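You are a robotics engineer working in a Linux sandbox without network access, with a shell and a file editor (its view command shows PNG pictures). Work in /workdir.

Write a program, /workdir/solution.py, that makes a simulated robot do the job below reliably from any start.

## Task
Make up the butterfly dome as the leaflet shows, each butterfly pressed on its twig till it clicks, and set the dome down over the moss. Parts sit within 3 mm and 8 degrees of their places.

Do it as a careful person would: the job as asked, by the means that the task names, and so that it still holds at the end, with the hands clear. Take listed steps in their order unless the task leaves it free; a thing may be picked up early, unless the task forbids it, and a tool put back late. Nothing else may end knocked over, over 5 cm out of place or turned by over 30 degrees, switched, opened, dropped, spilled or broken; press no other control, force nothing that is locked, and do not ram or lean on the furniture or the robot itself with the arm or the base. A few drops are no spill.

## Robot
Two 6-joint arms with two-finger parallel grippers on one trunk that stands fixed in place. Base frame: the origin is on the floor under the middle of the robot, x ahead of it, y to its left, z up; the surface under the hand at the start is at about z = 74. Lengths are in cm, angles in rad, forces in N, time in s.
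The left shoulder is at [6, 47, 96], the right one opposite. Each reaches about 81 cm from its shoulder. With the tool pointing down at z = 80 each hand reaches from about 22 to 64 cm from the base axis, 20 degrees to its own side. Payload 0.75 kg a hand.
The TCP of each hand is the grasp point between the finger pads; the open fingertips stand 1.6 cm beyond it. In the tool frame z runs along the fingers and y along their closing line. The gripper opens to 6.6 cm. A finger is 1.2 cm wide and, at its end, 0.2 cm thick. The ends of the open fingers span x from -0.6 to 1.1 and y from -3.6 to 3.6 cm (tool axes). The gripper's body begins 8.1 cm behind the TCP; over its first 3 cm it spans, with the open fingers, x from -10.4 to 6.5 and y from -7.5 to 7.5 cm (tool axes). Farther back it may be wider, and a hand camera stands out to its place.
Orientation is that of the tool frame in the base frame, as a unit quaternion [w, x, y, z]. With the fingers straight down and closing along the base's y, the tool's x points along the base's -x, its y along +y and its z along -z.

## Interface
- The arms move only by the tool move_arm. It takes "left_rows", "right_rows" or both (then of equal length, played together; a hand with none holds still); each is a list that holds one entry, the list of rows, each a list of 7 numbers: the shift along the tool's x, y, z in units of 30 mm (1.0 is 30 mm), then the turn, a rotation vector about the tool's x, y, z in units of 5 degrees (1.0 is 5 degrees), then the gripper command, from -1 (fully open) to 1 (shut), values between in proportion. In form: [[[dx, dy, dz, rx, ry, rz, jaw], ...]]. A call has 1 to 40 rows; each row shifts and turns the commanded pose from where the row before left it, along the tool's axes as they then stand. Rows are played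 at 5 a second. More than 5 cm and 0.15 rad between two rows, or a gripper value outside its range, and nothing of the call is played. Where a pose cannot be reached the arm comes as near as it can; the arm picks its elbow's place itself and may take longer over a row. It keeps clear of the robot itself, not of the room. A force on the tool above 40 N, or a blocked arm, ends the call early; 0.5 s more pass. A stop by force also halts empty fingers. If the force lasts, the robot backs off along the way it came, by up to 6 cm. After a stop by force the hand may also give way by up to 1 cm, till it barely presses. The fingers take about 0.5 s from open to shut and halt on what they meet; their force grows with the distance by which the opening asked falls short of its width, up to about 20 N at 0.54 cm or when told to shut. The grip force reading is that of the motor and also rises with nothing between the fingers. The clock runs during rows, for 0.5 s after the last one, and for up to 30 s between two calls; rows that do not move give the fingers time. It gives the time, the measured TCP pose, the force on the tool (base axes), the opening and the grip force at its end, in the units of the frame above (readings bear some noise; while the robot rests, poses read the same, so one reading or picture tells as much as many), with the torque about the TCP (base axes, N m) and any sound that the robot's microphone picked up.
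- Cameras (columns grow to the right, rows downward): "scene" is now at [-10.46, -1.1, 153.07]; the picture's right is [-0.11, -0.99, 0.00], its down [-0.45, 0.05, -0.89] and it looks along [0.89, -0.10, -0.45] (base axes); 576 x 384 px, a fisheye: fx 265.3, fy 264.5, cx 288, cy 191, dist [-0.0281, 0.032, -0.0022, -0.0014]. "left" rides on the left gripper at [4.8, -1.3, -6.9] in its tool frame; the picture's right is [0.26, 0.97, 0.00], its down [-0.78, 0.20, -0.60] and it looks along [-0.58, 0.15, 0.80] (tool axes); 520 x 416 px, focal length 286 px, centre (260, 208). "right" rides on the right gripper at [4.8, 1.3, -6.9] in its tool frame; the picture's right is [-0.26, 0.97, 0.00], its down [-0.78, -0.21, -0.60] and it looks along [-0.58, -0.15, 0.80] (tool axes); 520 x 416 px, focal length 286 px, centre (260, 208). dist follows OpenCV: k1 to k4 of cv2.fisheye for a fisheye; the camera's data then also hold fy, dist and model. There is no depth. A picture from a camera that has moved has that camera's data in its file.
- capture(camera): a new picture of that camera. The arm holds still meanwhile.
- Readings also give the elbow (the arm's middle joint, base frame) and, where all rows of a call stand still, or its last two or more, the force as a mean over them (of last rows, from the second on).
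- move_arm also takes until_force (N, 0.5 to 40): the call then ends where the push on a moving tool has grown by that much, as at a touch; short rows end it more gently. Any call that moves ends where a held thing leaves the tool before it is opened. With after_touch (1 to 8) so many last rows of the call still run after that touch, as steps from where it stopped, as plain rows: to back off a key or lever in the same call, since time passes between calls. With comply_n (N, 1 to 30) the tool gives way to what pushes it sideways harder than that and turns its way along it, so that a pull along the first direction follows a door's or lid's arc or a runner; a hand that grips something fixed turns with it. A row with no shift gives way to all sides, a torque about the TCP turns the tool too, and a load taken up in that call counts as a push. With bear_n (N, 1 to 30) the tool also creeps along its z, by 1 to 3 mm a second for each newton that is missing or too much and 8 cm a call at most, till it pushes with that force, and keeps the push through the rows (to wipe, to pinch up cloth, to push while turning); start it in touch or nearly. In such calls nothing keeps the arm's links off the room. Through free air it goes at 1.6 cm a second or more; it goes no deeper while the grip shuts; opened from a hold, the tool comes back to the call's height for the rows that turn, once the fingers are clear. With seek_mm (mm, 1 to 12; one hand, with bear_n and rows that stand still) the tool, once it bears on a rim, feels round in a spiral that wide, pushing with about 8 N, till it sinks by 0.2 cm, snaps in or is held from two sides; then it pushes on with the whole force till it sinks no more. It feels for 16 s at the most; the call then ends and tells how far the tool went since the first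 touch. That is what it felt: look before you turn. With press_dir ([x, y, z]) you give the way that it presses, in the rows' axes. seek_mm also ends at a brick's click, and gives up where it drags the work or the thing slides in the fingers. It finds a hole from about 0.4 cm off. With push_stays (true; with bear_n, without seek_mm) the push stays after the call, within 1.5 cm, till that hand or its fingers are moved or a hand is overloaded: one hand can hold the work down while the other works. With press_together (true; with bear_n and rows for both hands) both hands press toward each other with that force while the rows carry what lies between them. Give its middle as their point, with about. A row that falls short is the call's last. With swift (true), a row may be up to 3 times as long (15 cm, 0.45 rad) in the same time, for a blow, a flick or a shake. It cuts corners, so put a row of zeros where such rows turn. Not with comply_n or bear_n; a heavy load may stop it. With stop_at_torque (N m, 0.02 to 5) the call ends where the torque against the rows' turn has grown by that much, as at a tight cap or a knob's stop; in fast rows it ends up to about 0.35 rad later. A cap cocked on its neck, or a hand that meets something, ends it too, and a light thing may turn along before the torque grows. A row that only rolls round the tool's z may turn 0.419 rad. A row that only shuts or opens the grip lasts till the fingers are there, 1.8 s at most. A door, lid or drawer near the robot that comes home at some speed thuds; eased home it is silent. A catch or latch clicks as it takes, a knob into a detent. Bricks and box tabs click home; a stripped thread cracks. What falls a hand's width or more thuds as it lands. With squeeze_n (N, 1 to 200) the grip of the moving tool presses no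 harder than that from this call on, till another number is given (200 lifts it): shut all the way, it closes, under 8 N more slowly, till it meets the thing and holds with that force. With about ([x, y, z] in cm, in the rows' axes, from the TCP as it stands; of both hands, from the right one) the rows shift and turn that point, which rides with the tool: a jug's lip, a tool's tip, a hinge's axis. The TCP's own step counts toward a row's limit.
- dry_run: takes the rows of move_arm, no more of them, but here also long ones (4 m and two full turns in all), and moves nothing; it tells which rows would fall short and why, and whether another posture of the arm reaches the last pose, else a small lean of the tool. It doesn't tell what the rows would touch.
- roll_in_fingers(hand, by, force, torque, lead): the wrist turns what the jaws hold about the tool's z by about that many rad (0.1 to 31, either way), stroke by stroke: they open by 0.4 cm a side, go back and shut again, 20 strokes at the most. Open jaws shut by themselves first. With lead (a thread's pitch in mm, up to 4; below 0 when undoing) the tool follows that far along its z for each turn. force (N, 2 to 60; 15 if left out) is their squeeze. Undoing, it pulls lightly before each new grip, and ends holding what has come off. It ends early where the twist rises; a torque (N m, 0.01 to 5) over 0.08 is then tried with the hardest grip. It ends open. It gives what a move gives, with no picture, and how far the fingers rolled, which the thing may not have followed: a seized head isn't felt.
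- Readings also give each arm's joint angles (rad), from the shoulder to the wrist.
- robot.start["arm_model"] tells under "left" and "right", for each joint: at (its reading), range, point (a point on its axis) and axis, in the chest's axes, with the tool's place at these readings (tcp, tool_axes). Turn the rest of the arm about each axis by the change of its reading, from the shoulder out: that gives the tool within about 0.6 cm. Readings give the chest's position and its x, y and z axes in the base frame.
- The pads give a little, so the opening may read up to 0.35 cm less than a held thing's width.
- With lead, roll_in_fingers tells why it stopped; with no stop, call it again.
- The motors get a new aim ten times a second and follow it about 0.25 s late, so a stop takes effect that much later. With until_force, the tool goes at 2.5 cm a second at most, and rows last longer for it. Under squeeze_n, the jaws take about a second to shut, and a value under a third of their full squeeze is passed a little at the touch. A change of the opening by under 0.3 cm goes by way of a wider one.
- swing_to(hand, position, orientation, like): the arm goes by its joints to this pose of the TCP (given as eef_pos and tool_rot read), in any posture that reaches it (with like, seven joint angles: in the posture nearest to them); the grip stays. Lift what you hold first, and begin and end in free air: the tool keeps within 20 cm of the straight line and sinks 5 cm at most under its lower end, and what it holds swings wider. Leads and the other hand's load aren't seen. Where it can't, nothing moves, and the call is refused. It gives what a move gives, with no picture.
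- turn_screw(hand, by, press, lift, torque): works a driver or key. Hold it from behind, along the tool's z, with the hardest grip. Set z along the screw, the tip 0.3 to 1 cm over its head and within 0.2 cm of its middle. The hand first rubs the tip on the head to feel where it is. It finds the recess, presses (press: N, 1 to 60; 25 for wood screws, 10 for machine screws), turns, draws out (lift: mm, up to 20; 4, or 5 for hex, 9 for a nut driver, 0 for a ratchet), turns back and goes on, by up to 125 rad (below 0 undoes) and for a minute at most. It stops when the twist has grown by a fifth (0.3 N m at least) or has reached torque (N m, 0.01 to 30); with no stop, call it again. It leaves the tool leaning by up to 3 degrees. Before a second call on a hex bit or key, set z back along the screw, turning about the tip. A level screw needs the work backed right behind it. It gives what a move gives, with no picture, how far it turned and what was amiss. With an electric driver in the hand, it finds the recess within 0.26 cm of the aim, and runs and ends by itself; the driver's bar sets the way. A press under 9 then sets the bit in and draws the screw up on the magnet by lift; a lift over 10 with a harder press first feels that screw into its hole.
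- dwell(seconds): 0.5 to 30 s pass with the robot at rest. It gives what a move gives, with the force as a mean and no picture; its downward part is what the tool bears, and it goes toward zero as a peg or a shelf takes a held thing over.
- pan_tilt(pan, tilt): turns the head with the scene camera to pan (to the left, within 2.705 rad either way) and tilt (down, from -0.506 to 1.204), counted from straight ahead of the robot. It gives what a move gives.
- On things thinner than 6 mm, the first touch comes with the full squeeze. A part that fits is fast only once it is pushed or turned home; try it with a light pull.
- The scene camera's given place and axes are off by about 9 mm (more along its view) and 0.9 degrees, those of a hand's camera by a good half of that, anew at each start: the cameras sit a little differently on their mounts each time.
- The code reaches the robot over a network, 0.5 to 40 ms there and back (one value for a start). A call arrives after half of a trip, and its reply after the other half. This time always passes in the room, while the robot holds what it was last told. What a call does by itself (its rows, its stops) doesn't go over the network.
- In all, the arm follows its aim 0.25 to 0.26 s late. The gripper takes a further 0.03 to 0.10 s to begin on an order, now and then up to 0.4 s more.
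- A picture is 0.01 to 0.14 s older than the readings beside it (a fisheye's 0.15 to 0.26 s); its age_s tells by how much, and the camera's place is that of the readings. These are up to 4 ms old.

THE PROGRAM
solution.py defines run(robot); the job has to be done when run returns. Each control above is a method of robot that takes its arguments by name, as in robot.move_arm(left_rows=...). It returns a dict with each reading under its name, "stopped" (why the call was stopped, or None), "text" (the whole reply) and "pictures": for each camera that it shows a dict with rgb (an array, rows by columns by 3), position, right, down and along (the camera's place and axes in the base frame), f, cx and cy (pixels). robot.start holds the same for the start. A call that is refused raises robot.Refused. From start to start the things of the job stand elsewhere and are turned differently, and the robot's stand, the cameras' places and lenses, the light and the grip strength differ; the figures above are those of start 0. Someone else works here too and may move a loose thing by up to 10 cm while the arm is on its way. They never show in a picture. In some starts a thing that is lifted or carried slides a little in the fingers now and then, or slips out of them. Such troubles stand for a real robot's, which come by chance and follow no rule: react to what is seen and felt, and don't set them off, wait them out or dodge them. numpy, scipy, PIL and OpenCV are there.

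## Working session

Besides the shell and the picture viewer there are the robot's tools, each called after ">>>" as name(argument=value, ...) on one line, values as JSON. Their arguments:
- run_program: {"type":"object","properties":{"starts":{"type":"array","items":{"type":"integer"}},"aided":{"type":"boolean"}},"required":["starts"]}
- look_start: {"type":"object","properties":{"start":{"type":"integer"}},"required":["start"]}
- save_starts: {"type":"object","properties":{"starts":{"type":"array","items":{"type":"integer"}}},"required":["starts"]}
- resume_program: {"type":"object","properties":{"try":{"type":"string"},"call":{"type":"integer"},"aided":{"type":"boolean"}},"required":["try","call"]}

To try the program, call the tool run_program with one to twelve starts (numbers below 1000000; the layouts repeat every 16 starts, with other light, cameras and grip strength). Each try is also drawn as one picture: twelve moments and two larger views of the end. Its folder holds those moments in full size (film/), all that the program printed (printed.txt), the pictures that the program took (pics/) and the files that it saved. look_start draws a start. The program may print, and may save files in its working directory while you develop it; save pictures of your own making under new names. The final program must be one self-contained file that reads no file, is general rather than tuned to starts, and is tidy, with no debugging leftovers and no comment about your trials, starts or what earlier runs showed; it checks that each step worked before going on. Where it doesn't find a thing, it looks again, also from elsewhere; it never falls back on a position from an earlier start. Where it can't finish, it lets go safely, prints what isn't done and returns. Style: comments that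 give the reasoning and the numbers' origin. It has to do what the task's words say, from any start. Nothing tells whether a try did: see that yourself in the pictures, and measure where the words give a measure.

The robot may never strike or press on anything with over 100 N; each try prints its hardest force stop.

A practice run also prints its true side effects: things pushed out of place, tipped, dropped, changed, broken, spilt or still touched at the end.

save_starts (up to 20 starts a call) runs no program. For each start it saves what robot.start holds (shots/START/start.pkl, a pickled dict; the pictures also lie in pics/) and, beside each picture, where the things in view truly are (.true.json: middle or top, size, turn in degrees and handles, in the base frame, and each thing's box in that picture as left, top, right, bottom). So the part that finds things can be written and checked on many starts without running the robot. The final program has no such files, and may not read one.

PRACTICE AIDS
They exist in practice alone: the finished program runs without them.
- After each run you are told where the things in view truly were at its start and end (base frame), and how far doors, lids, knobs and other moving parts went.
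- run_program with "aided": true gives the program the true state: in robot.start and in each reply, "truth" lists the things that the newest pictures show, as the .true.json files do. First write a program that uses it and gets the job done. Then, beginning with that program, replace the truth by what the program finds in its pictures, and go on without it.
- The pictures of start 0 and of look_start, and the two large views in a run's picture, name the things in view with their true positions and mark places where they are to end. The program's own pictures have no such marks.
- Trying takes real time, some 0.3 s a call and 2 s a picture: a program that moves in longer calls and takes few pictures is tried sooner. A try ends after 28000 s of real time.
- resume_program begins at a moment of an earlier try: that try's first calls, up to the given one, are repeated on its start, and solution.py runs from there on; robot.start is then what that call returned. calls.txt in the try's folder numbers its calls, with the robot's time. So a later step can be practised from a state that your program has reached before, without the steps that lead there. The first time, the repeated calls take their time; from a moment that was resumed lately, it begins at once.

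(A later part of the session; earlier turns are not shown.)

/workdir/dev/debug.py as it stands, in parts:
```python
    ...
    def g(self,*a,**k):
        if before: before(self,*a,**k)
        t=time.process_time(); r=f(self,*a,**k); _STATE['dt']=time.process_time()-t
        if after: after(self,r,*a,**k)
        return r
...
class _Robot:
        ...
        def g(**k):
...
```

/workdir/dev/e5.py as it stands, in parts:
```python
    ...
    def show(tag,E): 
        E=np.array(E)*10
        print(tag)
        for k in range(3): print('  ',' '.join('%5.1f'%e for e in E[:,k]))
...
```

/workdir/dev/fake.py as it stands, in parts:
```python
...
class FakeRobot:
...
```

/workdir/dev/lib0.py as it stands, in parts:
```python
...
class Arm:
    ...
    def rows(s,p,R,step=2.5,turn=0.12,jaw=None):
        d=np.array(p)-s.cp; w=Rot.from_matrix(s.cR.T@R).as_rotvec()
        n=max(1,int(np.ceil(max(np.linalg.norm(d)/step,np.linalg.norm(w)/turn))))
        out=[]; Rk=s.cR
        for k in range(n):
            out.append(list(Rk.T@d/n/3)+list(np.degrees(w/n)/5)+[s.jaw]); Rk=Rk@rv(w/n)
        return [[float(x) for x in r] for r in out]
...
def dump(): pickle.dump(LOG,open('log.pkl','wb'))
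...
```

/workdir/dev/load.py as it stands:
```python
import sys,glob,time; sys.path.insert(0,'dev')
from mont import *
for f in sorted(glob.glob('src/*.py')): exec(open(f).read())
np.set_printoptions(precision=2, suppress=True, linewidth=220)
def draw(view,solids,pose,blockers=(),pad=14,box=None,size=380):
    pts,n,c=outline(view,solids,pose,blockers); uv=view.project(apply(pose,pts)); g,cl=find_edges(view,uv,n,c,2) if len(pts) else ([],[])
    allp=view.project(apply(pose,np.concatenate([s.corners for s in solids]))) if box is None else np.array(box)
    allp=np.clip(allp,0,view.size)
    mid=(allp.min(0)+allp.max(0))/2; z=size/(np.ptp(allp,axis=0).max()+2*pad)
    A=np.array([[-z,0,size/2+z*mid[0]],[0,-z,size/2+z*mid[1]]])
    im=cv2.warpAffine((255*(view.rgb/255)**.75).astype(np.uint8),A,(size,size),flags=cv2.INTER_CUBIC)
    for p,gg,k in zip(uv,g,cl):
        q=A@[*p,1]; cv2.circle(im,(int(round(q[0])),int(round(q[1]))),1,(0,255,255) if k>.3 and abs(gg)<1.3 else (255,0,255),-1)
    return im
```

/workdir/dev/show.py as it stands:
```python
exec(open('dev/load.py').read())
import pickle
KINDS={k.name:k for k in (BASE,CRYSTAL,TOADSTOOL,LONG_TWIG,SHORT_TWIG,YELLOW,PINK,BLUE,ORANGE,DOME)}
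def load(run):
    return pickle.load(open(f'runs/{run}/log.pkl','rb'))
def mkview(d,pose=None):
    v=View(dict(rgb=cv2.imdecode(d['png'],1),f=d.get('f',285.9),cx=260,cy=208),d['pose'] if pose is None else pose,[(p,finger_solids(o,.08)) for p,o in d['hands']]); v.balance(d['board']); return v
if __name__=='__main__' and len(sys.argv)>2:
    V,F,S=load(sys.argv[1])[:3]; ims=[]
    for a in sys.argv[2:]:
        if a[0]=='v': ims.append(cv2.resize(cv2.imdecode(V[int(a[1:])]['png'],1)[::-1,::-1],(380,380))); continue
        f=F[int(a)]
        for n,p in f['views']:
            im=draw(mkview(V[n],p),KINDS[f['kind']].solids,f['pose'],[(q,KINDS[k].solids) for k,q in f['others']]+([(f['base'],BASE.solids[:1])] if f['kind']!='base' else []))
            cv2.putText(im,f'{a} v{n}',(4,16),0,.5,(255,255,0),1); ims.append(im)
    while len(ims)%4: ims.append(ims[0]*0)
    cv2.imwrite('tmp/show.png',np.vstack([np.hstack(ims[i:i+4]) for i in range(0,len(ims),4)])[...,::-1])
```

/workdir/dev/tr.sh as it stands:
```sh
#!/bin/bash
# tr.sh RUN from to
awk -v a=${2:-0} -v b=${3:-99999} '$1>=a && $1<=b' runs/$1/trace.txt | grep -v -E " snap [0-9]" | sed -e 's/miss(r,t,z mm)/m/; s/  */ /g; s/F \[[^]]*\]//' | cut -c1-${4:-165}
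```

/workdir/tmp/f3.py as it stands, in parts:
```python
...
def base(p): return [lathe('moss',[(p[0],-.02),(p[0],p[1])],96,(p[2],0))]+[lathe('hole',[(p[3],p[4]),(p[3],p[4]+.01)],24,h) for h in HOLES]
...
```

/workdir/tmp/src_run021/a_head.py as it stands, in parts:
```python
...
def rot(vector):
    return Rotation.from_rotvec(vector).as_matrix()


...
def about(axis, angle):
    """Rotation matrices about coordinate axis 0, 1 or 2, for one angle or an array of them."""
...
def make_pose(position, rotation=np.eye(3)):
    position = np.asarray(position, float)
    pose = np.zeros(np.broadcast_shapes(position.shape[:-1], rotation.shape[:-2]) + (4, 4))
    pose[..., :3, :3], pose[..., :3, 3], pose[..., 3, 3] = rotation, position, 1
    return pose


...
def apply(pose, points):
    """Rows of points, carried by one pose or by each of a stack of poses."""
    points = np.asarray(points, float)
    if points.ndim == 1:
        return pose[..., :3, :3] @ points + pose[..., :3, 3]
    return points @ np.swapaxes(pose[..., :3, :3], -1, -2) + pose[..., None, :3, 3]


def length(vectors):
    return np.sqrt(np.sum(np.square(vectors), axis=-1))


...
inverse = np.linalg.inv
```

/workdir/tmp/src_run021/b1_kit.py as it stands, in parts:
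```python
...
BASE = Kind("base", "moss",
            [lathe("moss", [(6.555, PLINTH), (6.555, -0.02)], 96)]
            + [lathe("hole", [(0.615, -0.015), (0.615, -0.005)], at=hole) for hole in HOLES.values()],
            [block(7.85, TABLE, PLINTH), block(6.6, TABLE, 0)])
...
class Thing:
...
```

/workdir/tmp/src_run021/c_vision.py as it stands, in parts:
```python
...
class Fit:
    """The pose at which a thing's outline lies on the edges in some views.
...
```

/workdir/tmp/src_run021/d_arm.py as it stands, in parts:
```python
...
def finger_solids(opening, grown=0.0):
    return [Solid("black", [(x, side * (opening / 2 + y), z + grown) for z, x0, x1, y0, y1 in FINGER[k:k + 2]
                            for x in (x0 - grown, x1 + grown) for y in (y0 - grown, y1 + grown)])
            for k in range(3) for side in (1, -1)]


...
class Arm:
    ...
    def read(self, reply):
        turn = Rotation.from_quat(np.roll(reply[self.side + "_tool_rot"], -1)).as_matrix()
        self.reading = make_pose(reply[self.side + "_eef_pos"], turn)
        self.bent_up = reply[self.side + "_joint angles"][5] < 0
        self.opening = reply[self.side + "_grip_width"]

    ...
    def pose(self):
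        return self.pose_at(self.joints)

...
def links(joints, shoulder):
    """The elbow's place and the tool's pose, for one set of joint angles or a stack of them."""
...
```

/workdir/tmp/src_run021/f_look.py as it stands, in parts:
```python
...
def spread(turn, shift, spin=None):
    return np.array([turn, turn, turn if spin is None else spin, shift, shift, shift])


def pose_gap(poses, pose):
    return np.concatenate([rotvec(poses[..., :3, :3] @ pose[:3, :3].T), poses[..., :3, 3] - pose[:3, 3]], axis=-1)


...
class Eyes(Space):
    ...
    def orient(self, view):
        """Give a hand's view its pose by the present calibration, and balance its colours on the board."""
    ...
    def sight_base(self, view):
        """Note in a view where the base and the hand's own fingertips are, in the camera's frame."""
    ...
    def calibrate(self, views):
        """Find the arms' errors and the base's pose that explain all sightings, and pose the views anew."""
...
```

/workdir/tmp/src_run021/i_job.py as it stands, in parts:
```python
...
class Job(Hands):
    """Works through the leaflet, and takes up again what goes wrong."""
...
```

```bash
cd /workdir; grep -E "PLAN|FAILED|CHECK" runs/021_start11/trace.txt | sed 's/  */ /g' | cut -c1-170 | head -70; dev/tr.sh 021_start11 180 330 | grep -v nudge | head -60
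```

```text
179 PLAN crystal in the rear hole from [ 29.34 -10.93 76.18] 0.88 right [ 29.39 -10.92 77.46] tilt 30 head -167 crystal 0.1s
382 FAILED the crystal won't go home
447 CHECK crystal in the rear hole True [ 0.14 -0.05 -0.09] lean 0.7 yaw 179
458 PLAN toadstool in the middle hole from [60.12 -4.01 77.77] 0.66 right [60.02 -4.07 78.12] tilt 35 head 28 toadstoo 0.1s
458 PLAN toadstool in the middle hole from [61.27 5.13 77.8 ] 0.31 left [61.17 5.49 78.06] tilt 55 head -75 toadstoo 0.1s
690 FAILED the toadstool won't go home
870 FAILED the toadstool won't go home
935 PLAN toadstool in the middle hole from [61.27 5.13 77.8 ] 0.30 left [61.16 5.54 78.03] tilt 60 head -75 toadstoo 0.2s
935 PLAN toadstool in the middle hole from [ 36.77 -18.68 77.82] 0.81 right [ 36.75 -18.68 78.19] tilt 25 head -179 toadstoo 0.4s
948 FAILED the toadstool isn't where it was
977 PLAN toadstool in the middle hole from [61.27 5.13 77.8 ] 0.30 left [61.16 5.54 78.03] tilt 60 head -75 toadstoo 0.2s
977 PLAN toadstool in the middle hole from [ 36.2 -13.22 75.24] 0.04 right [ 36.3 -13.36 76.37] tilt 48 head 127 stopover 3.8s
1166 FAILED the toadstool won't go home
1305 FAILED the toadstool won't go home
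1373 PLAN toadstool in the middle hole from [ 36.2 -13.22 75.24] 0.05 right [ 36.3 -13.36 76.37] tilt 48 head 127 stopover 3.4s
1373 PLAN toadstool in the middle hole from [48.07 17.94 78.02] 0.60 left [47.75 18.13 78.29] tilt 55 head -31 toadstoo 0.2s
1549 FAILED the toadstool won't go home
1685 FAILED the toadstool won't go home
1756 PLAN toadstool in the middle hole from [ 36.2 -13.22 75.24] 0.05 right [ 36.3 -13.36 76.37] tilt 48 head 127 stopover 3.2s
1756 PLAN toadstool in the middle hole from [37.82 15.14 75.94] 0.30 left [37.66 15.5 76.63] tilt 27 head 116 toadstoo 0.2s
1950 FAILED the toadstool won't go home
2086 FAILED the toadstool won't go home
2165 PLAN toadstool in the middle hole from [ 36.2 -13.22 75.24] 0.06 right [ 36.3 -13.36 76.37] tilt 48 head 127 stopover 3.4s
2165 PLAN toadstool in the middle hole from [53.26 20.61 75.8 ] 0.23 left [53.31 20.6 76.32] tilt -9 head -5 toadstoo 0.2s
2310 FAILED the toadstool can't be made out in the fingers
2316 FAILED the toadstool can't be made out in the fingers
2383 PLAN toadstool in the middle hole from [ 36.2 -13.22 75.24] 0.05 right [ 36.3 -13.36 76.37] tilt 48 head 127 stopover 3.3s
2383 PLAN toadstool in the middle hole from [50.06 18.13 75.83] 0.36 left [50.18 18.17 76.3 ] tilt -16 head 2 toadstoo 0.2s
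2556 FAILED the toadstool won't go home
2685 FAILED the toadstool won't go home
2756 PLAN toadstool in the middle hole from [ 36.2 -13.22 75.24] 0.05 right [ 36.3 -13.36 76.37] tilt 48 head 127 stopover 2.5s
2756 PLAN toadstool in the middle hole from [35.94 16.77 78.03] 0.63 right [35.9 16.67 78.38] tilt 35 head 69 toadstoo 0.2s
2855 CHECK toadstool in the middle hole True [ 0.03 -0. -0.02] lean 0.3 yaw -120
2865 PLAN toadstool in the front hole from [ 36.2 -13.22 75.24] 0.05 right [ 36.3 -13.36 76.37] tilt 48 head 127 stopover 3.2s
2930 CHECK stopover True [-0.32 -0.26 -0.32] lean 2.5 yaw 30
2936 PLAN toadstool in the front hole from [ 36.57 -19.93 75.86] 0.71 right [ 36.58 -20.03 76.38] tilt -14 head -79 toadstoo 0.2s
3023 FAILED the toadstool can't be made out in the fingers
3042 FAILED the toadstool can't be made out in the fingers
3103 PLAN toadstool in the front hole from [ 38.23 -18.32 75.78] 0.65 right [ 38.36 -18.29 76.22] tilt -15 head 25 toadstoo 0.2s
3166 CHECK toadstool in the front hole True [-0.04 0.05 -0.02] lean 0.1 yaw 38
3175 PLAN long twig in the rear right hole from [50.81 4.77 79.12] 0.96 right [50.79 4.69 82.4 ] tilt 31 head 54 long twi 0.4s
3175 PLAN long twig in the rear right hole from [38.85 4.77 78.91] 0.99 right [38.87 4.73 82.19] tilt 30 head 55 long twi 0.5s
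3274 CHECK long twig in the rear right hole True [ 0.06 0.02 -0.06] lean 0.3 yaw -14
3281 PLAN short twig in the front right hole from [56.82 4.79 77.28] 0.55 right [56.67 4.45 79.67] tilt 55 head 66 short tw 0.5s
3281 PLAN short twig in the front right hole from [44.85 4.84 77.33] 0.91 right [44.87 4.86 78.91] tilt 25 head 50 short tw 0.6s
3396 CHECK short twig in the front right hole True [-0.08 0.02 -0.05] lean 0.1 yaw -5
3402 PLAN long twig in the rear left hole from [50.81 4.77 79.12] 0.95 right [50.79 4.69 82.4 ] tilt 31 head 54 long twi 0.4s
3478 CHECK long twig in the rear left hole True [-0.07 0.07 -0.11] lean 0.4 yaw -39
3485 PLAN short twig in the front left hole from [56.82 4.79 77.28] 0.85 left [56.74 4.87 78.85] tilt 35 head -44 short tw 0.5s
3550 CHECK short twig in the front left hole True [ 0.02 -0.03 -0.05] lean 0.8 yaw -16
3556 PLAN yellow butterfly on the front left twig from [ 37.41 -26.25 76.66] 0.91 right [ 37.51 -26.02 77.4 ] tilt 30 head -33 yellow b 0.1s
3630 CHECK yellow butterfly on the front left twig True [-0.03 0.08 0.19] lean 2.3 yaw 1
3640 PLAN pink butterfly on the front right twig from [ 44.93 -34.68 76.78] 0.77 right [ 45.15 -34.53 77.52] tilt 20 head -33 pink but 0.1s
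3716 CHECK pink butterfly on the front right twig True [-0.05 0.03 0.16] lean 1.3 yaw -0
3724 PLAN blue butterfly on the rear left twig from [ 44.88 -26.21 76.82] 0.90 right [ 45.16 -26.33 77.54] tilt 15 head 33 blue but 0.1s
3799 CHECK blue butterfly on the rear left twig True [-0.06 0.02 0.19] lean 0.2 yaw 0
3805 PLAN orange butterfly on the rear right twig from [ 37.41 -34.75 76.54] 0.73 right [ 37.74 -34.83 77.25] tilt 10 head 33 orange b 0.0s
3875 CHECK orange butterfly on the rear right twig True [-0.01 0.02 0.15] lean 0.7 yaw -2
3880 PLAN dome over the moss from [ 57.12 -31.04 89.5 ] 1.03 right [ 57.08 -31.05 90.75] tilt 30 head 13 dome ove 0.2s
4003 CHECK dome over the moss True [-0.03 -0.04 -0.03] lean 0.7 yaw 26
184 travel left [ 33.4 35.37 111.82] tilt -3 head -23 miss [-0.11 -0.04 -0.09] q [-0.4 -0.15 1.55 0. 1.8 0. ] call 57
193 travel right [ 32.07 -10.32 82.23] tilt 30 head -167 miss [-0.15 0.05 0.08] q [ 0.83 0.8 1.22 0.29 1.57 -2.6 ] call 58
193 fit 1 crystal [0.95] [101] [ 29.24 -11.11 73.41] lean 1.0 yaw 15 moved [-0.1 -0.18 -0.07] | truth err [-0.21 0.19 -0.59] tilt 0 yaw 139.0
195 glide r to [ 31.04 -10.65 79.61] m [-0.5 -1.4 -0.6]  w 2.6 call 60
196 glide r to [ 30.29 -10.85 78.33] m [ 0.5 0. -0.2]  w 2.6 call 61
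197 glide r to [ 29.7 -11. 77.3] m [-0.2 0.5 -0.5]  w 2.6 call 62
198 glide r to [ 29.3 -11.11 76.61] m [ 0.1 0. -0.4]  w 2.6 call 63
200 jaw 0 -> 1.53 6.8 call 64
202 jaw 0 -> 1.44 32.9 call 65
202 LIFT call 65
203 glide r to [ 29.24 -11.11 74.01] m [-3.9 0.6 -4.2]  w 1.43 call 66
205 glide r to [ 29.24 -11.11 74.91] m [-5.2 0.5 -3.9]  w 1.43 call 67
207 glide r to [ 29.24 -11.11 76.41] m [ 1.7 -2. -0.7]  w 1.43 call 68
207 fit 2 crystal [0.99] [100] [ 29.36 -11.23 76.34] lean 2.7 yaw 16 moved [-0.14 -0.14 0.01] | truth err [-0.21 0.19 -0.56] tilt 2 yaw 138.0
207 BRING call 69
215 travel right [ 54.32 -11.22 82.94] tilt 30 head 59 miss [-0.01 0.02 0.02] q [ 0.58 0.72 1.35 0.32 0.61 -0.68] call 70
215 INSERT call 70
215 POST_WATCHER call 70
221 travel left [45.48 -1.92 88.44] tilt 33 head -50 miss [-0.09 0.1 -0.01] q [-0.89 0.69 1.22 0.01 0.65 -0.03] call 71
221 fit 3 base [0.1 0.81] [170 361] [ 49.45 -11.1 76.82] lean 0.0 yaw -1 moved [ 0.09 0.11 -0. ] 
221 fit 6 crystal [0.77 0.71] [110 51] [ 54.57 -10.86 79.04] lean 0.3 yaw -120 moved [ 0.09 0.31 -0.02] | truth err [-0.02 0.34 -0.56] tilt 1 yaw 2.0
221 WATCH offset [0.12 0.29 3.41] lean 0.3
223 glide r to [ 54.45 -11.15 78.92] m [-1.6 0.4 -4.4]  w 1.43 call 75
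224 glide r to [ 54.45 -11.15 78.32] m [-1.3 -0.3 -0.5]  w 1.43 call 76
225 glide r to [ 54.45 -11.15 77.72] m [-0.9 1. -0.3]  w 1.43 call 77
225 fit 7 base [0.11 0.65] [265 355] [ 49.46 -11.13 76.82] lean 0.0 yaw -2 moved [ 0.02 -0.02 -0. ] 
225 fit 10 crystal [0.65 0.76] [106 49] [ 54.36 -11.09 77.66] lean 1.0 yaw -120 moved [-0.04 0. -0.01] | truth err [-0.02 0.35 -0.64] tilt 1 yaw 1.0
225 WATCH offset [-0.08 0.06 2.04] lean 1.0
227 glide r to [ 54.4 -11.18 77.52] m [-0.7 0.4 -2.1]  w 1.43 call 80
229 glide r to [ 54.4 -11.18 77.46] m [-0.2 -0.6 -0.9]  w 1.43 call 82
231 glide r to [ 54.4 -11.18 77.4 ] m [-0.7 0.4 -1.1]  w 1.43 call 84
233 glide r to [ 54.4 -11.18 77.34] m [0.5 0.3 0.6]  w 1.43 call 86
233 PRESS call 86
244 glide r to [ 54.55 -11.06 79.12] m [-0.2 1.2 -1.1]  w 1.41 call 95
244 fit 11 base [0.13 0.83] [161 358] [ 49.48 -11.12 76.82] lean 0.0 yaw -0 moved [ 0.03 -0.02 -0. ] 
244 fit 14 crystal [0.78 0.78] [108 50] [ 54.55 -11.01 78.99] lean 1.1 yaw -120 moved [ 0.01 -0.05 0. ] | truth err [ 0. 0.37 -0.61] tilt 1 yaw -1.0
244 WATCH offset [0.07 0.13 3.37] lean 1.1
246 glide r to [ 54.48 -11.14 78.92] m [1.1 0.1 3.4]  w 1.41 call 98
248 glide r to [ 54.48 -11.14 78.32] m [ 4.1 -0.3 5.9]  w 1.41 call 99
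249 glide r to [ 54.48 -11.14 78.32] m [-1.1 -0.7 -0.8]  w 1.41 call 100
250 glide r to [ 54.48 -11.14 77.72] m [-1.9 0.6 -1.4]  w 1.41 call 101
250 fit 15 base [0.86 0.12] [267 352] [ 49.43 -11.45 76.82] lean 0.0 yaw -0 moved [-0.05 -0.33 -0. ] 
250 fit 18 crystal [0.74 0.78] [107 50] [ 54.34 -11.16 77.56] lean 0.8 yaw -120 moved [ 0. 0.01 -0.01] | truth err [-0.03 0.36 -0.64] tilt 1 yaw -1.0
250 WATCH offset [-0.13 -0.03 1.94] lean 0.8
252 glide r to [ 54.44 -11.17 77.52] m [-1.6 1. -2.2]  w 1.41 call 104
254 glide r to [ 54.44 -11.17 77.46] m [ 0.7 -0.5 0.1]  w 1.41 call 106
255 glide r to [ 54.44 -11.17 77.4 ] m [1.4 0.4 0.8]  w 1.41 call 107
256 glide r to [ 54.44 -11.17 77.34] m [ 1.2 -0.4 0.8]  w 1.41 call 108
257 glide r to [ 54.44 -11.17 77.28] m [ 0.9 -0.2 1.1]  w 1.41 call 109
258 glide r to [ 54.44 -11.17 77.22] m [-1.9 0.8 -1.5]  w 1.41 call 110
258 PRESS call 110
271 fit 19 base [0.05 0.82] [288 327] [ 49.63 -11.1 76.82] lean 0.0 yaw 0 moved [ 0.16 0.03 -0. ] 
271 fit 20 base [0.44] [295] [ 49.57 -11.3 76.69] lean 0.2 yaw -0 moved [ 0.09 -0.18 -0.13] 
271 fit 22 crystal [0.92 0.5 ] [49 26] [ 54.89 -11.31 75.51] lean 2.1 yaw -121 moved [ 0.08 -0.34 -0.05] | truth err [ 0.18 0.19 -0.7 ] tilt 2 yaw -2.0
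271 WATCH offset [ 0.41 -0.17 -0.12] lean 2.1
275 glide r to [ 54.79 -11.32 79.08] m [-1.5 -0.1 -3.5]  w 1.44 call 125
275 fit 23 base [0.1 0.81] [162 363] [ 49.54 -11.18 76.82] lean 0.0 yaw -0 moved [ 0.07 -0.05 -0. ] 
275 fit 26 crystal [0.81 0.76] [112 51] [ 54.61 -11.21 78.79] lean 2.4 yaw -121 moved [-0.15 0.15 0.08] | truth err [ 0.06 0.39 -0.61] tilt 3 yaw -2.0
275 WATCH offset [ 0.07 -0.01 3.17] lean 2.4
277 glide r to [ 54.54 -11.2 78.92] m [-1.3 -0.7 -1.7]  w 1.44 call 128
```

```bash
cd /workdir; python3 - <<'E'
import pickle,glob,numpy as np
for d in sorted(glob.glob('shots/*/start.pkl'),key=lambda s:int(s.split('/')[1])):
    s=pickle.load(open(d,'rb')); p=s['pictures']
    print(d.split('/')[1],[ (round(p[k]['f'],1),p[k]['cx'],p[k]['cy'],p[k]['rgb'].shape[:2],p[k].get('dist') is not None) for k in ('left','right','scene')],s.get('chest position'))
E
cat > dev/recal.py <<'E'
import sys; args=sys.argv[1:]; sys.argv=sys.argv[:1]
exec(open('dev/show.py').read()); from fake import *
def handview(b,d):
    v=mkview(d); v.arm=b.arms[d['side']=='right']; v.motors=d['motors']; v.opening=d['opening']; b.orient(v); v.blockers+=[(p,finger_solids(o,.08)) for p,o in d['hands'][1:]]; return v
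def recal(run,n=16):
    V,F=load(run)[:2]; b=Job(FakeRobot(int(run.split('start')[1])))
    c=[t['centre'] for d in V[:16] for t in d['truth'] if 'mossy' in t['name']][0]
    b.base=Thing(BASE,make_pose([c[0]+.3,c[1]-.3,77.5])); views=[]
    for d in V[:n]:
        views.append(handview(b,d)); b.sight_base(views[-1]); b.calibrate(views)
    return b,V,F,views,c
if __name__=='__main__':
  for run in args:
    b,V,F,views,c=recal(run)
    pairs=[[n for n,_ in f['views']] for f in F if f['kind']=='base' and len(f['views'])==2]
    pairs=pairs[::max(1,len(pairs)//14)]; G=[]
    for p in pairs:
        fs=[Fit([handview(b,V[n])],BASE.solids,b.base.pose,spread(0.003,.5,.03),reaches=(20,16,12,8,5,3,2,2)) for n in p]
        if min(f.share for f in fs)>.5: G.append(fs[0].pose[:3,3]-fs[1].pose[:3,3])
    G=np.array(G)
    print(run,''.join('b' if 'base' in v.sightings else '.' for v in views),'base err',b.base.pose[:3,3]-[c[0],c[1],77.45],'n',len(G),len(pairs),'rms',np.sqrt((G**2).mean(0)),'max %.2f'%length(G).max(),flush=True)
E
python3 dev/recal.py 021_start11 021_start3 021_start0 021_start7 021_start15
```

```text
0 [(285.9, 260.0, 208.0, (416, 520), False), (285.9, 260.0, 208.0, (416, 520), False), (265.3, 288.0, 191.0, (384, 576), True)] [-0.0, -0.03, 96.0]
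1 [(285.9, 260.0, 208.0, (416, 520), False), (285.9, 260.0, 208.0, (416, 520), False), (265.3, 288.0, 191.0, (384, 576), True)] [-0.0, -0.01, 96.01]
2 [(285.9, 260.0, 208.0, (416, 520), False), (285.9, 260.0, 208.0, (416, 520), False), (265.3, 288.0, 191.0, (384, 576), True)] [-0.01, 0.01, 95.99]
3 [(285.9, 260.0, 208.0, (416, 520), False), (285.9, 260.0, 208.0, (416, 520), False), (265.3, 288.0, 191.0, (384, 576), True)] [-0.0, -0.01, 96.0]
4 [(285.9, 260.0, 208.0, (416, 520), False), (285.9, 260.0, 208.0, (416, 520), False), (265.3, 288.0, 191.0, (384, 576), True)] [0.01, 0.02, 96.01]
5 [(285.9, 260.0, 208.0, (416, 520), False), (285.9, 260.0, 208.0, (416, 520), False), (265.3, 288.0, 191.0, (384, 576), True)] [-0.01, -0.0, 96.01]
6 [(285.9, 260.0, 208.0, (416, 520), False), (285.9, 260.0, 208.0, (416, 520), False), (265.3, 288.0, 191.0, (384, 576), True)] [-0.01, 0.01, 96.01]
7 [(285.9, 260.0, 208.0, (416, 520), False), (285.9, 260.0, 208.0, (416, 520), False), (265.3, 288.0, 191.0, (384, 576), True)] [-0.01, -0.01, 96.01]
8 [(285.9, 260.0, 208.0, (416, 520), False), (285.9, 260.0, 208.0, (416, 520), False), (265.3, 288.0, 191.0, (384, 576), True)] [-0.01, -0.01, 96.01]
9 [(285.9, 260.0, 208.0, (416, 520), False), (285.9, 260.0, 208.0, (416, 520), False), (265.3, 288.0, 191.0, (384, 576), True)] [-0.01, 0.01, 96.01]
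10 [(285.9, 260.0, 208.0, (416, 520), False), (285.9, 260.0, 208.0, (416, 520), False), (265.3, 288.0, 191.0, (384, 576), True)] [0.01, 0.0, 95.99]
11 [(285.9, 260.0, 208.0, (416, 520), False), (285.9, 260.0, 208.0, (416, 520), False), (265.3, 288.0, 191.0, (384, 576), True)] [-0.0, 0.0, 96.02]
12 [(285.9, 260.0, 208.0, (416, 520), False), (285.9, 260.0, 208.0, (416, 520), False), (265.3, 288.0, 191.0, (384, 576), True)] [0.01, -0.0, 96.0]
13 [(285.9, 260.0, 208.0, (416, 520), False), (285.9, 260.0, 208.0, (416, 520), False), (265.3, 288.0, 191.0, (384, 576), True)] [0.0, -0.01, 95.99]
14 [(285.9, 260.0, 208.0, (416, 520), False), (285.9, 260.0, 208.0, (416, 520), False), (265.3, 288.0, 191.0, (384, 576), True)] [0.0, -0.01, 96.01]
15 [(285.9, 260.0, 208.0, (416, 520), False), (285.9, 260.0, 208.0, (416, 520), False), (265.3, 288.0, 191.0, (384, 576), True)] [0.01, -0.0, 96.01]
31 [(285.9, 260.0, 208.0, (416, 520), False), (285.9, 260.0, 208.0, (416, 520), False), (265.3, 288.0, 191.0, (384, 576), True)] [0.01, 0.01, 96.0]
100 [(285.9, 260.0, 208.0, (416, 520), False), (285.9, 260.0, 208.0, (416, 520), False), (265.3, 288.0, 191.0, (384, 576), True)] [-0.02, -0.01, 96.0]
217 [(285.9, 260.0, 208.0, (416, 520), False), (285.9, 260.0, 208.0, (416, 520), False), (265.3, 288.0, 191.0, (384, 576), True)] [-0.02, -0.0, 95.99]
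1234 [(285.9, 260.0, 208.0, (416, 520), False), (285.9, 260.0, 208.0, (416, 520), False), (265.3, 288.0, 191.0, (384, 576), True)] [-0.01, -0.0, 96.0]
4242 [(285.9, 260.0, 208.0, (416, 520), False), (285.9, 260.0, 208.0, (416, 520), False), (265.3, 288.0, 191.0, (384, 576), True)] [0.02, -0.01, 96.01]
54321 [(285.9, 260.0, 208.0, (416, 520), False), (285.9, 260.0, 208.0, (416, 520), False), (265.3, 288.0, 191.0, (384, 576), True)] [0.0, -0.01, 96.01]
90001 [(285.9, 260.0, 208.0, (416, 520), False), (285.9, 260.0, 208.0, (416, 520), False), (265.3, 288.0, 191.0, (384, 576), True)] [-0.0, 0.01, 96.0]
777777 [(285.9, 260.0, 208.0, (416, 520), False), (285.9, 260.0, 208.0, (416, 520), False), (265.3, 288.0, 191.0, (384, 576), True)] [-0.0, -0.01, 96.01]
021_start11 bbb.b..bbbb....b base err [-0.14  0.24 -0.41] n 14 15 rms [0.16 0.31 0.15] max 0.47
021_start3 bbbbb..bbbb.b..b base err [ 0.11  0.04 -0.31] n 9 14 rms [0.05 0.06 0.1 ] max 0.23
021_start0 bbbbb..bbbbbb..b base err [ 0.51 -0.51 -0.27] n 9 15 rms [0.08 0.05 0.07] max 0.28
021_start7 bbbbb..bbbbbb..b base err [0.05 0.7  0.09] n 8 17 rms [0.06 0.15 0.07] max 0.24
021_start15 bbb.b..bbbb.b..b base err [-0.1   0.25 -0.08] n 6 14 rms [0.11 0.22 0.04] max 0.34
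```

```bash
cd /workdir; cat > tmp/t3.py <<'E'
import sys; sys.argv=sys.argv[:1]; __name__='x'
exec(open('dev/recal.py').read())
import copy
out={}
for run in ['021_start%d'%n for n in (0,1,3,7,8,11,13,14,15)]:
    b,V,F,views,c=recal(run)
    pairs=[[n for n,_ in f['views']] for f in F if f['kind']=='base' and len(f['views'])==2]
    pairs=pairs[::max(1,len(pairs)//24)]; P=[]
    for p in pairs:
        vs=[handview(b,V[n]) for n in p]
        fs=[Fit([v],BASE.solids,b.base.pose,spread(0.01,.5,.03),reaches=(20,16,12,8,5,3,2,2)) for v in vs]
        if min(f.share for f in fs)>.5: P.append([(v.arm.side,v.motors,inverse(v.pose)@f.pose,f.information,f.share) for v,f in zip(vs,fs)])
    out[run]=dict(views=[(v.arm.side,v.motors,v.sightings) for v in views],pairs=P,c=c,mounts={a.side:a.given_mount for a in b.arms},errors={a.side:a.errors for a in b.arms},base=b.base.pose)
pickle.dump(out,open('tmp/cal.pkl','wb'))
E
time python3 tmp/t3.py
cat > tmp/t4.py <<'E'
import sys; sys.argv=sys.argv[:1]; __name__='x'
exec(open('dev/recal.py').read())
D=pickle.load(open('tmp/cal.pkl','rb'))
def cam(d,side,m,e):
    sh=np.array([6.,47*(1 if side=='left' else -1),96])+e[12:15]; g=d['mounts'][side]
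    q=m+e[:6]
    if len(e)>15:
        el,T=links(m,sh); w=apply(T,[0,0,-10]); rad=np.array([np.cos(m[0]),np.sin(m[0]),0])
        q=q+np.array([0,e[15]*((w-sh)@rad-50)/50,e[16]*((w-el)@rad-30)/30,0,0,0])
    return links(q,sh)[1]@make_pose(g[:3,3]+e[9:12],g[:3,:3]@rot(e[6:9])),make_pose(g[:3,3]+e[9:12],g[:3,:3]@rot(e[6:9]))
def solve(d,doubts,zs,usepairs=0):
    n=len(doubts); x0=np.r_[np.zeros(2*n),d['base'][:3,3],0]
    def f(x):
        E={'left':x[:n],'right':x[n:2*n]}; B=make_pose(x[2*n:2*n+3],about(2,x[-1])); rows=[x[:2*n]/np.tile(doubts,2),[(x[2*n+2]-77.45)/zs]]
        for side,m,S in d['views']:
            c,mo=cam(d,side,m,E[side])
            for what,(seen,w) in S.items(): rows.append(w@(pose_gap(c@seen,B) if what=='base' else pose_gap(mo@seen,np.eye(4))))
        return np.concatenate(rows)
    r=least_squares(f,x0,loss='soft_l1',f_scale=3,x_scale='jac'); x=r.x; E={'left':x[:n],'right':x[n:2*n]}
    G=np.array([pose_gap(*[cam(d,s,m,E[s])[0]@seen for s,m,seen,_,_ in sorted(p,key=lambda t:t[0])]) for p in d['pairs']])
    return r.cost,np.sqrt((length(G[:,3:])**2).mean()),np.degrees(np.sqrt((length(G[:,:3])**2).mean())),x[2*n:2*n+3]-[*d['c'][:2],77.45],x
base=np.r_[[0.01]*3,[0.04]*3,[0.007]*3,[0.5]*3,[0.3]*3]
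for name,db,zs in (('z.1',base,.1),('z1',base,1),('wide',np.r_[[0.02]*3,[0.05]*3,[0.012]*3,[0.6]*3,[0.3]*3],.1),('wide sh',np.r_[[0.02]*3,[0.05]*3,[0.012]*3,[0.6]*3,[0.03]*3],.1),('flex',np.r_[[0.02]*3,[0.05]*3,[0.012]*3,[0.6]*3,[0.03]*3,.02,.02],.1)):
    R=[solve(d,db,zs) for d in D.values()]
    print(name,'cost',np.array([r[0] for r in R]).round(0),'gap',np.array([r[1] for r in R]),'deg',np.array([r[2] for r in R]).round(1),'err',np.array([length(r[3]) for r in R]))
    if name=='flex': print(np.degrees([r[4][[15,16,32,33]] for r in R]))
E
python3 tmp/t4.py
```

```text
z.1 cost [42. 46. 42. 47. 41. 44. 41. 30. 30.] gap [0.12 0.2  0.13 0.17 0.14 0.31 0.13 0.17 0.25] deg [0.7 0.8 1.  0.7 0.9 1.1 0.8 0.5 0.6] err [0.72 0.62 0.12 0.7  0.94 0.3  0.34 0.56 0.27]
z1 cost [42. 46. 42. 47. 41. 43. 41. 30. 30.] gap [0.12 0.26 0.12 0.19 0.15 0.39 0.17 0.18 0.23] deg [0.8 0.9 1.1 0.7 0.9 1.2 0.9 0.5 0.6] err [0.77 0.7  0.29 0.7  0.96 0.49 0.45 0.58 0.28]
wide cost [39. 42. 38. 40. 39. 40. 38. 27. 27.] gap [0.15 0.24 0.14 0.22 0.15 0.29 0.13 0.16 0.29] deg [0.8 0.8 1.  0.8 0.9 1.2 0.9 0.5 0.6] err [0.71 0.63 0.13 0.84 0.94 0.24 0.28 0.49 0.21]
wide sh cost [40. 42. 38. 41. 39. 40. 38. 28. 28.] gap [0.14 0.19 0.17 0.19 0.18 0.27 0.16 0.13 0.29] deg [0.7 0.8 1.  0.8 0.8 1.1 0.8 0.5 0.6] err [0.7  0.64 0.16 0.91 0.95 0.23 0.27 0.4  0.21]
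flex cost [39. 41. 37. 39. 36. 40. 36. 26. 26.] gap [0.18 0.23 0.17 0.23 0.21 0.31 0.31 0.16 0.33] deg [0.7 0.8 1.  0.9 1.  1.1 0.8 0.5 0.6] err [0.77 0.53 0.25 0.96 0.9  0.28 0.24 0.43 0.14]
[[-0.41  0.1  -0.17  0.38]
 [-0.39  0.07 -0.38 -0.25]
 [ 0.27 -0.68 -0.36 -0.11]
 [-0.08 -0.64 -0.35 -0.07]
 [-0.1  -0.12 -0.82  0.84]
 [ 0.26 -0.09  0.6  -0.03]
 [-0.5   0.5  -0.68  1.04]
 [-0.62  0.26 -0.12 -0.09]
 [-0.46 -0.12 -0.26  0.26]]
real	1m16.582s
user	1m15.851s
sys	0m0.716s
```

```bash
cd /workdir; dev/tr.sh 021_start11 2285 2317 150| grep -E "fit|WATCH|FAIL|PRESS|TEXT" | head -30; echo; dev/tr.sh 021_start11 2985 3043 150| grep -E "fit|WATCH|FAIL|PRESS|TEXT" | head -50
```

```text
2288 fit 806 base [0.11 0.95] [123 362] [ 49.66 -11.62 76.81] lean 0.0 yaw 2 moved [ 0. -0.04 -0. ] 
2288 fit 807 base [0.17] [108] [ 49.64 -11.61 76.75] lean 0.0 yaw 2 moved [-0.02 0.02 -0.06] 
2288 fit 809 toadstool [0.31 0.57] [247 53] [ 49.51 -11.63 78.53] lean 0.9 yaw -42 moved [0. 0.01 0. ] | truth err [ 0.18 0.47 -0.74] tilt 2 yaw 7.0
2288 fit 810 toadstool [0.3 0.64] [248 53] [ 49.51 -11.63 78.53] lean 0.9 yaw -41 moved [ 0.19 -0.15 0.76] | truth err [ 0.18 0.47 -0.74] tilt 2 yaw 7
2288 fit 811 toadstool [0.31 0.64] [247 53] [ 49.51 -11.63 78.53] lean 0.9 yaw -42 moved [-0.54 0.54 0.26] | truth err [ 0.18 0.47 -0.74] tilt 2 yaw 7
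2288 fit 812 toadstool [0.3 0.6] [249 53] [ 49.51 -11.63 78.53] lean 0.7 yaw -42 moved [ 0.61 -0.59 -0.2 ] | truth err [ 0.18 0.47 -0.74] tilt 2 yaw 7
2288 fit 813 toadstool [0.33 0.58] [247 53] [ 49.52 -11.63 78.53] lean 1.0 yaw -41 moved [-0.19 0.16 -0.75] | truth err [ 0.18 0.47 -0.73] tilt 2 yaw 
2288 fit 814 toadstool [0.31 0.62] [247 53] [ 49.52 -11.63 78.53] lean 1.1 yaw -42 moved [ 0.55 -0.53 -0.24] | truth err [ 0.18 0.47 -0.74] tilt 2 yaw
2288 fit 815 toadstool [0.3 0.61] [246 54] [ 49.51 -11.64 78.52] lean 1.1 yaw -42 moved [-0.63 0.61 -0.06] | truth err [ 0.17 0.47 -0.74] tilt 2 yaw 7
2288 fit 816 toadstool [0.31 0.62] [247 53] [ 49.51 -11.63 78.53] lean 0.9 yaw -41 moved [0. 0.01 0.01] | truth err [ 0.18 0.47 -0.74] tilt 2 yaw 7.0
2288 WATCH offset [ 0.06 -0. 2.92] lean 1.0
2292 fit 817 base [0.1 0.94] [170 344] [ 49.66 -11.62 76.81] lean 0.0 yaw 2 moved [ 0. 0. -0.] 
2292 fit 818 base [0.16] [171] [ 49.68 -11.55 76.78] lean 0.1 yaw 2 moved [ 0.01 0.07 -0.03] 
2292 fit 820 toadstool [0.32 0.57] [250 53] [ 49.43 -11.73 77.92] lean 0.2 yaw -41 moved [-0.03 0.01 -0. ] | truth err [ 0.24 0.48 -0.65] tilt 2 yaw 7
2292 fit 821 toadstool [0.11 0.47] [246 55] [ 49.54 -11.49 77.34] lean 1.4 yaw -43 moved [0.28 0.09 0.17] | truth err [ 0.36 0.66 -1.23] tilt 2 yaw 7.
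2292 fit 822 toadstool [0.32 0.58] [248 52] [ 49.43 -11.72 77.92] lean 0.3 yaw -42 moved [-0.56 0.55 0.25] | truth err [ 0.24 0.48 -0.65] tilt 2 yaw 7
2292 fit 823 toadstool [0.32 0.57] [249 53] [ 49.43 -11.72 77.92] lean 0.2 yaw -41 moved [ 0.58 -0.58 -0.21] | truth err [ 0.24 0.48 -0.65] tilt 2 yaw
2292 fit 824 toadstool [0.32 0.51] [247 51] [ 49.43 -11.72 77.92] lean 0.2 yaw -42 moved [-0.23 0.17 -0.76] | truth err [ 0.24 0.48 -0.65] tilt 2 yaw 
2292 fit 825 toadstool [0.32 0.57] [248 51] [ 49.43 -11.73 77.92] lean 0.3 yaw -42 moved [ 0.51 -0.52 -0.26] | truth err [ 0.24 0.48 -0.65] tilt 2 yaw
2292 fit 826 toadstool [0.32 0.58] [250 53] [ 49.45 -11.73 77.92] lean 0.4 yaw -40 moved [-0.63 0.61 -0.06] | truth err [ 0.25 0.48 -0.65] tilt 2 yaw 
2292 fit 827 toadstool [0.32 0.59] [247 51] [ 49.43 -11.73 77.92] lean 0.3 yaw -42 moved [-0.03 0.01 -0. ] | truth err [ 0.24 0.48 -0.65] tilt 2 yaw 7
2292 WATCH offset [-0.04 -0.1 2.31] lean 0.3
2294 PRESS call 1699
2306 fit 828 base [0.1 0.94] [119 363] [ 49.67 -11.63 76.81] lean 0.0 yaw 2 moved [ 0.01 -0.01 -0. ] 
2306 fit 829 base [0.17] [109] [ 49.65 -11.62 76.76] lean 0.1 yaw 2 moved [-0.02 0.01 -0.05] 
2306 fit 831 toadstool [0.26 0.36] [240 55] [ 49.68 -11.68 78.57] lean 5.3 yaw -42 moved [ 0.22 -0.07 0.02] | truth err [ 0.3 0.38 -0.7 ] tilt 1 yaw 7
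2306 fit 832 toadstool [0.27 0.11] [257 45] [ 49.06 -11.33 78.35] lean 0.8 yaw -42 moved [-0.21 0.13 0.56] | truth err [-0.17 0.69 -0.92] tilt 1 yaw 7
2306 fit 833 toadstool [0.26 0.44] [249 52] [ 49.37 -11.51 78.56] lean 2.0 yaw -41 moved [-0.63 0.64 0.26] | truth err [ 0.21 0.43 -0.7 ] tilt 1 yaw 7
2306 fit 834 toadstool [0.27 0.44] [248 54] [ 49.37 -11.51 78.57] lean 2.4 yaw -42 moved [ 0.51 -0.5 -0.18] | truth err [ 0.22 0.42 -0.7 ] tilt 1 yaw 
2306 fit 835 toadstool [0.27 0.41] [247 54] [ 49.38 -11.52 78.57] lean 2.0 yaw -42 moved [-0.27 0.25 -0.74] | truth err [ 0.23 0.42 -0.69] tilt 1 yaw 

2996 fit 1044 base [0.13 0.71] [343 240] [ 49.83 -11.1 76.81] lean 0.0 yaw 2 moved [0.24 0.33 0. ] 
2996 fit 1047 toadstool [0.32 0.65] [126 31] [ 45.06 -11.47 75.62] lean 2.2 yaw 73 moved [-0.17 -0.15 0.07] | truth err [-0.1 0.2 -0.65] tilt 7 yaw 23
2996 fit 1048 toadstool [0.32 0.71] [130 28] [ 44.86 -11.62 75.63] lean 6.6 yaw 72 moved [-0.1 -0.02 0.79] | truth err [-0.16 0.15 -0.65] tilt 7 yaw 2
2996 fit 1049 toadstool [0.33 0.65] [127 31] [ 44.84 -11.64 75.64] lean 7.0 yaw 74 moved [-0.91 -0.79 0.48] | truth err [-0.18 0.15 -0.64] tilt 7 yaw 
2996 fit 1050 toadstool [0.32 0.78] [128 27] [ 44.75 -11.72 75.65] lean 9.2 yaw 73 moved [0.16 0.2 0. ] | truth err [-0.2 0.12 -0.64] tilt 7 yaw 235.0
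2996 fit 1051 toadstool [0.33 0.75] [128 28] [ 44.88 -11.61 75.63] lean 6.3 yaw 73 moved [-0.61 -0.57 -0.62] | truth err [-0.16 0.16 -0.65] tilt 7 yaw
2996 fit 1052 toadstool [0.33 0.74] [129 27] [ 44.87 -11.62 75.63] lean 6.5 yaw 72 moved [ 0.16 0.17 -0.3 ] | truth err [-0.16 0.15 -0.65] tilt 7 yaw 
2996 fit 1053 toadstool [0.37 0.59] [114 37] [ 46.29 -10.57 75.97] lean 28.0 yaw 72 moved [0.43 0.15 0.26] | truth err [ 0.26 0.47 -0.55] tilt 7 yaw 2
2996 fit 1054 toadstool [0.34 0.75] [130 28] [ 44.87 -11.62 75.63] lean 6.4 yaw 73 moved [-0.35 -0.3 0.08] | truth err [-0.16 0.15 -0.65] tilt 7 yaw 2
2996 WATCH offset [1.44 1. 0.36] lean 28.0
3001 fit 1055 base [0.22 0.73] [299 278] [ 49.79 -11.16 76.81] lean 0.0 yaw 3 moved [0.2 0.27 0. ] 
3001 fit 1058 toadstool [0.44 0.29] [159 56] [ 45.76 -10.93 78.9 ] lean 16.9 yaw 72 moved [-0.36 -0.34 -0.25] | truth err [ 0.13 0.34 -0.66] tilt 6 ya
3001 fit 1059 toadstool [0.5 0.7] [178 54] [ 44.84 -11.56 78.76] lean 4.1 yaw 71 moved [-1. -0.69 0.31] | truth err [-0.14 0.14 -0.71] tilt 6 yaw 235.
3001 fit 1060 toadstool [0.5 0.67] [179 54] [ 44.84 -11.56 78.77] lean 4.2 yaw 71 moved [-1.79 -1.44 0.01] | truth err [-0.14 0.14 -0.7 ] tilt 6 yaw 2
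3001 fit 1061 toadstool [0.5 0.69] [178 54] [ 44.84 -11.56 78.77] lean 4.2 yaw 72 moved [-0.69 -0.41 -0.09] | truth err [-0.14 0.14 -0.71] tilt 6 yaw 
3001 fit 1062 toadstool [0.5 0.67] [179 54] [ 44.84 -11.56 78.77] lean 4.2 yaw 71 moved [-1.54 -1.25 -1.08] | truth err [-0.14 0.14 -0.7 ] tilt 6 yaw 
3001 fit 1063 toadstool [0.49 0.69] [178 54] [ 44.85 -11.56 78.76] lean 4.1 yaw 71 moved [-0.76 -0.5 -0.78] | truth err [-0.14 0.14 -0.71] tilt 6 yaw 
3001 fit 1064 toadstool [0.51 0.67] [178 54] [ 44.84 -11.55 78.76] lean 3.9 yaw 70 moved [-1.77 -1.45 -0.91] | truth err [-0.15 0.14 -0.71] tilt 6 yaw
3001 fit 1065 toadstool [0.5 0.67] [178 54] [ 44.85 -11.56 78.76] lean 4.1 yaw 71 moved [-1.27 -0.97 -0.39] | truth err [-0.14 0.14 -0.71] tilt 6 yaw 
3001 WATCH offset [-0.04 0.06 3.15] lean 4.1
3007 fit 1066 base [0.4 0.76] [374 266] [ 49.81 -11.2 76.81] lean 0.0 yaw 3 moved [0.22 0.23 0. ] 
3007 fit 1069 toadstool [0.36 0.53] [176 62] [ 45.2 -11.19 77.96] lean 0.6 yaw 71 moved [0.23 0.19 0.16] | truth err [ 0.12 0.33 -0.4 ] tilt 1 yaw 235
3007 fit 1070 toadstool [0.18 0.24] [177 66] [ 45.15 -11.12 77.45] lean 6.0 yaw 73 moved [0.4 0.51 0.37] | truth err [ 0.2 0.21 -0.93] tilt 1 yaw 235.
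3007 fit 1071 toadstool [0.36 0.53] [176 62] [ 45.21 -11.19 77.96] lean 0.7 yaw 71 moved [-0.31 -0.3 0.5 ] | truth err [ 0.12 0.33 -0.4 ] tilt 1 yaw 2
3007 fit 1072 toadstool [0.36 0.53] [176 62] [ 45.2 -11.19 77.96] lean 0.8 yaw 72 moved [0.85 0.78 0.03] | truth err [ 0.12 0.33 -0.4 ] tilt 1 yaw 235
3007 fit 1073 toadstool [0.36 0.5 ] [176 62] [ 45.2 -11.19 77.96] lean 0.7 yaw 72 moved [-0. -0.06 -0.57] | truth err [ 0.12 0.33 -0.4 ] tilt 1 yaw 23
3007 fit 1074 toadstool [0.35 0.52] [175 62] [ 45.2 -11.19 77.97] lean 0.6 yaw 71 moved [ 0.76 0.68 -0.17] | truth err [ 0.12 0.33 -0.4 ] tilt 1 yaw 2
3007 fit 1075 toadstool [0.35 0.55] [175 62] [ 45.2 -11.19 77.96] lean 0.5 yaw 71 moved [-0.4 -0.41 0.03] | truth err [ 0.12 0.32 -0.4 ] tilt 1 yaw 23
3007 fit 1076 toadstool [0.35 0.5 ] [176 62] [ 45.2 -11.19 77.96] lean 0.7 yaw 72 moved [0.22 0.19 0.16] | truth err [ 0.12 0.33 -0.4 ] tilt 1 yaw 235
3007 WATCH offset [0.09 0.21 2.35] lean 0.8
3009 PRESS call 2197
3023 fit 1077 base [0. 0.7] [292 236] [ 49.81 -11.12 76.81] lean 0.0 yaw 2 moved [ 0. 0.08 -0. ] 
3023 fit 1078 base [0.] [285] [ 49.81 -11.2 76.81] lean 0.0 yaw 3 moved [ 0. -0. -0.] 
3023 fit 1080 toadstool [0.12 0.39] [144 38] [ 45.34 -11.23 75.74] lean 1.1 yaw 71 moved [-0.15 -0.07 -0. ] | truth err [ 0.13 0.32 -0.52] tilt 6 yaw 
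3023 fit 1081 toadstool [0.15 0.29] [146 34] [ 45.31 -11.25 75.76] lean 3.4 yaw 71 moved [0.03 0.15 0.76] | truth err [ 0.04 0.25 -0.51] tilt 6 yaw 23
3023 fit 1082 toadstool [0.13 0.26] [142 35] [ 45.5 -11.13 75.79] lean 6.3 yaw 71 moved [-0.53 -0.46 0.35] | truth err [ 0.12 0.32 -0.49] tilt 6 yaw 2
3023 fit 1083 toadstool [0.23 0.32] [149 28] [ 44.34 -12.79 76.09] lean 26.8 yaw 71 moved [-0.54 -1.06 0.35] | truth err [-0.31 -0.4 -0.4 ] tilt 6 yaw
3023 fit 1084 toadstool [0.12 0.24] [143 38] [ 45.35 -11.21 75.75] lean 2.0 yaw 71 moved [-0.34 -0.27 -0.73] | truth err [ 0.13 0.32 -0.51] tilt 6 yaw
3023 fit 1085 toadstool [0.14 0.32] [147 34] [ 45.27 -11.3 75.76] lean 2.4 yaw 71 moved [ 0.34 0.37 -0.29] | truth err [ 0.03 0.23 -0.51] tilt 6 yaw 2
3023 fit 1086 toadstool [0.16 0.56] [116 45] [ 46.52 -10.31 76.07] lean 30.4 yaw 71 moved [0.46 0.31 0.08] | truth err [ 0.47 0.63 -0.49] tilt 6 yaw 2
3023 fit 1087 toadstool [0.12 0.3 ] [145 37] [ 45.27 -11.29 75.74] lean 0.9 yaw 71 moved [-0.22 -0.12 -0. ] | truth err [ 0.09 0.29 -0.52] tilt 6 yaw 
3023 FAILED the toadstool can't be made out in the fingers
3029 fit 1088 toadstool [0.23] [176] [ 45.65 -11.43 78.79] lean 3.7 yaw 71 moved [ 0.09 -0.22 0.08] | truth err [ 0.24 0.36 -0.38] tilt 5 yaw 235.0
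3029 fit 1089 toadstool [0.16] [199] [ 45.31 -12.29 77.91] lean 9.0 yaw 72 moved [-0.05 -0.86 -0.06] | truth err [-0.11 -0.28 -1.28] tilt 5 yaw 235.0
3029 fit 1090 toadstool [0.3] [167] [ 46.06 -10.82 79.04] lean 11.4 yaw 71 moved [-0.04 -0.11 0.64] | truth err [ 0.53 0.52 -0.16] tilt 5 yaw 235.0
3029 fit 1091 toadstool [0.26] [170] [ 44.78 -12.63 79.26] lean 28.1 yaw 72 moved [-0.17 -0.85 0.55] | truth err [ 0.03 -0.09 -0.16] tilt 5 yaw 235.0
3029 fit 1092 toadstool [0.24] [186] [ 45.31 -11.3 78.82] lean 5.8 yaw 71 moved [-0.45 -0.31 -0.63] | truth err [ 0.04 0.19 -0.36] tilt 5 yaw 235.0
3029 fit 1093 toadstool [0.28] [181] [ 45.64 -11.44 78.84] lean 4.8 yaw 71 moved [ 0.63 0.27 -0.17] | truth err [ 0.18 0.18 -0.33] tilt 5 yaw 235.0
3029 fit 1094 toadstool [0.3] [166] [ 46.07 -10.82 79.04] lean 12.0 yaw 71 moved [-0.06 -0.17 0.09] | truth err [ 0.52 0.51 -0.17] tilt 5 yaw 235.0
3029 fit 1095 toadstool [0.25] [187] [ 45.14 -11.38 78.76] lean 5.7 yaw 70 moved [-0.41 -0.18 0.05] | truth err [-0.1 0.11 -0.41] tilt 5 yaw 235.0
```

```bash
cd /workdir; python3 dev/show.py 021_start11 820 1059 1069 1047
```

```text
(no output)
```

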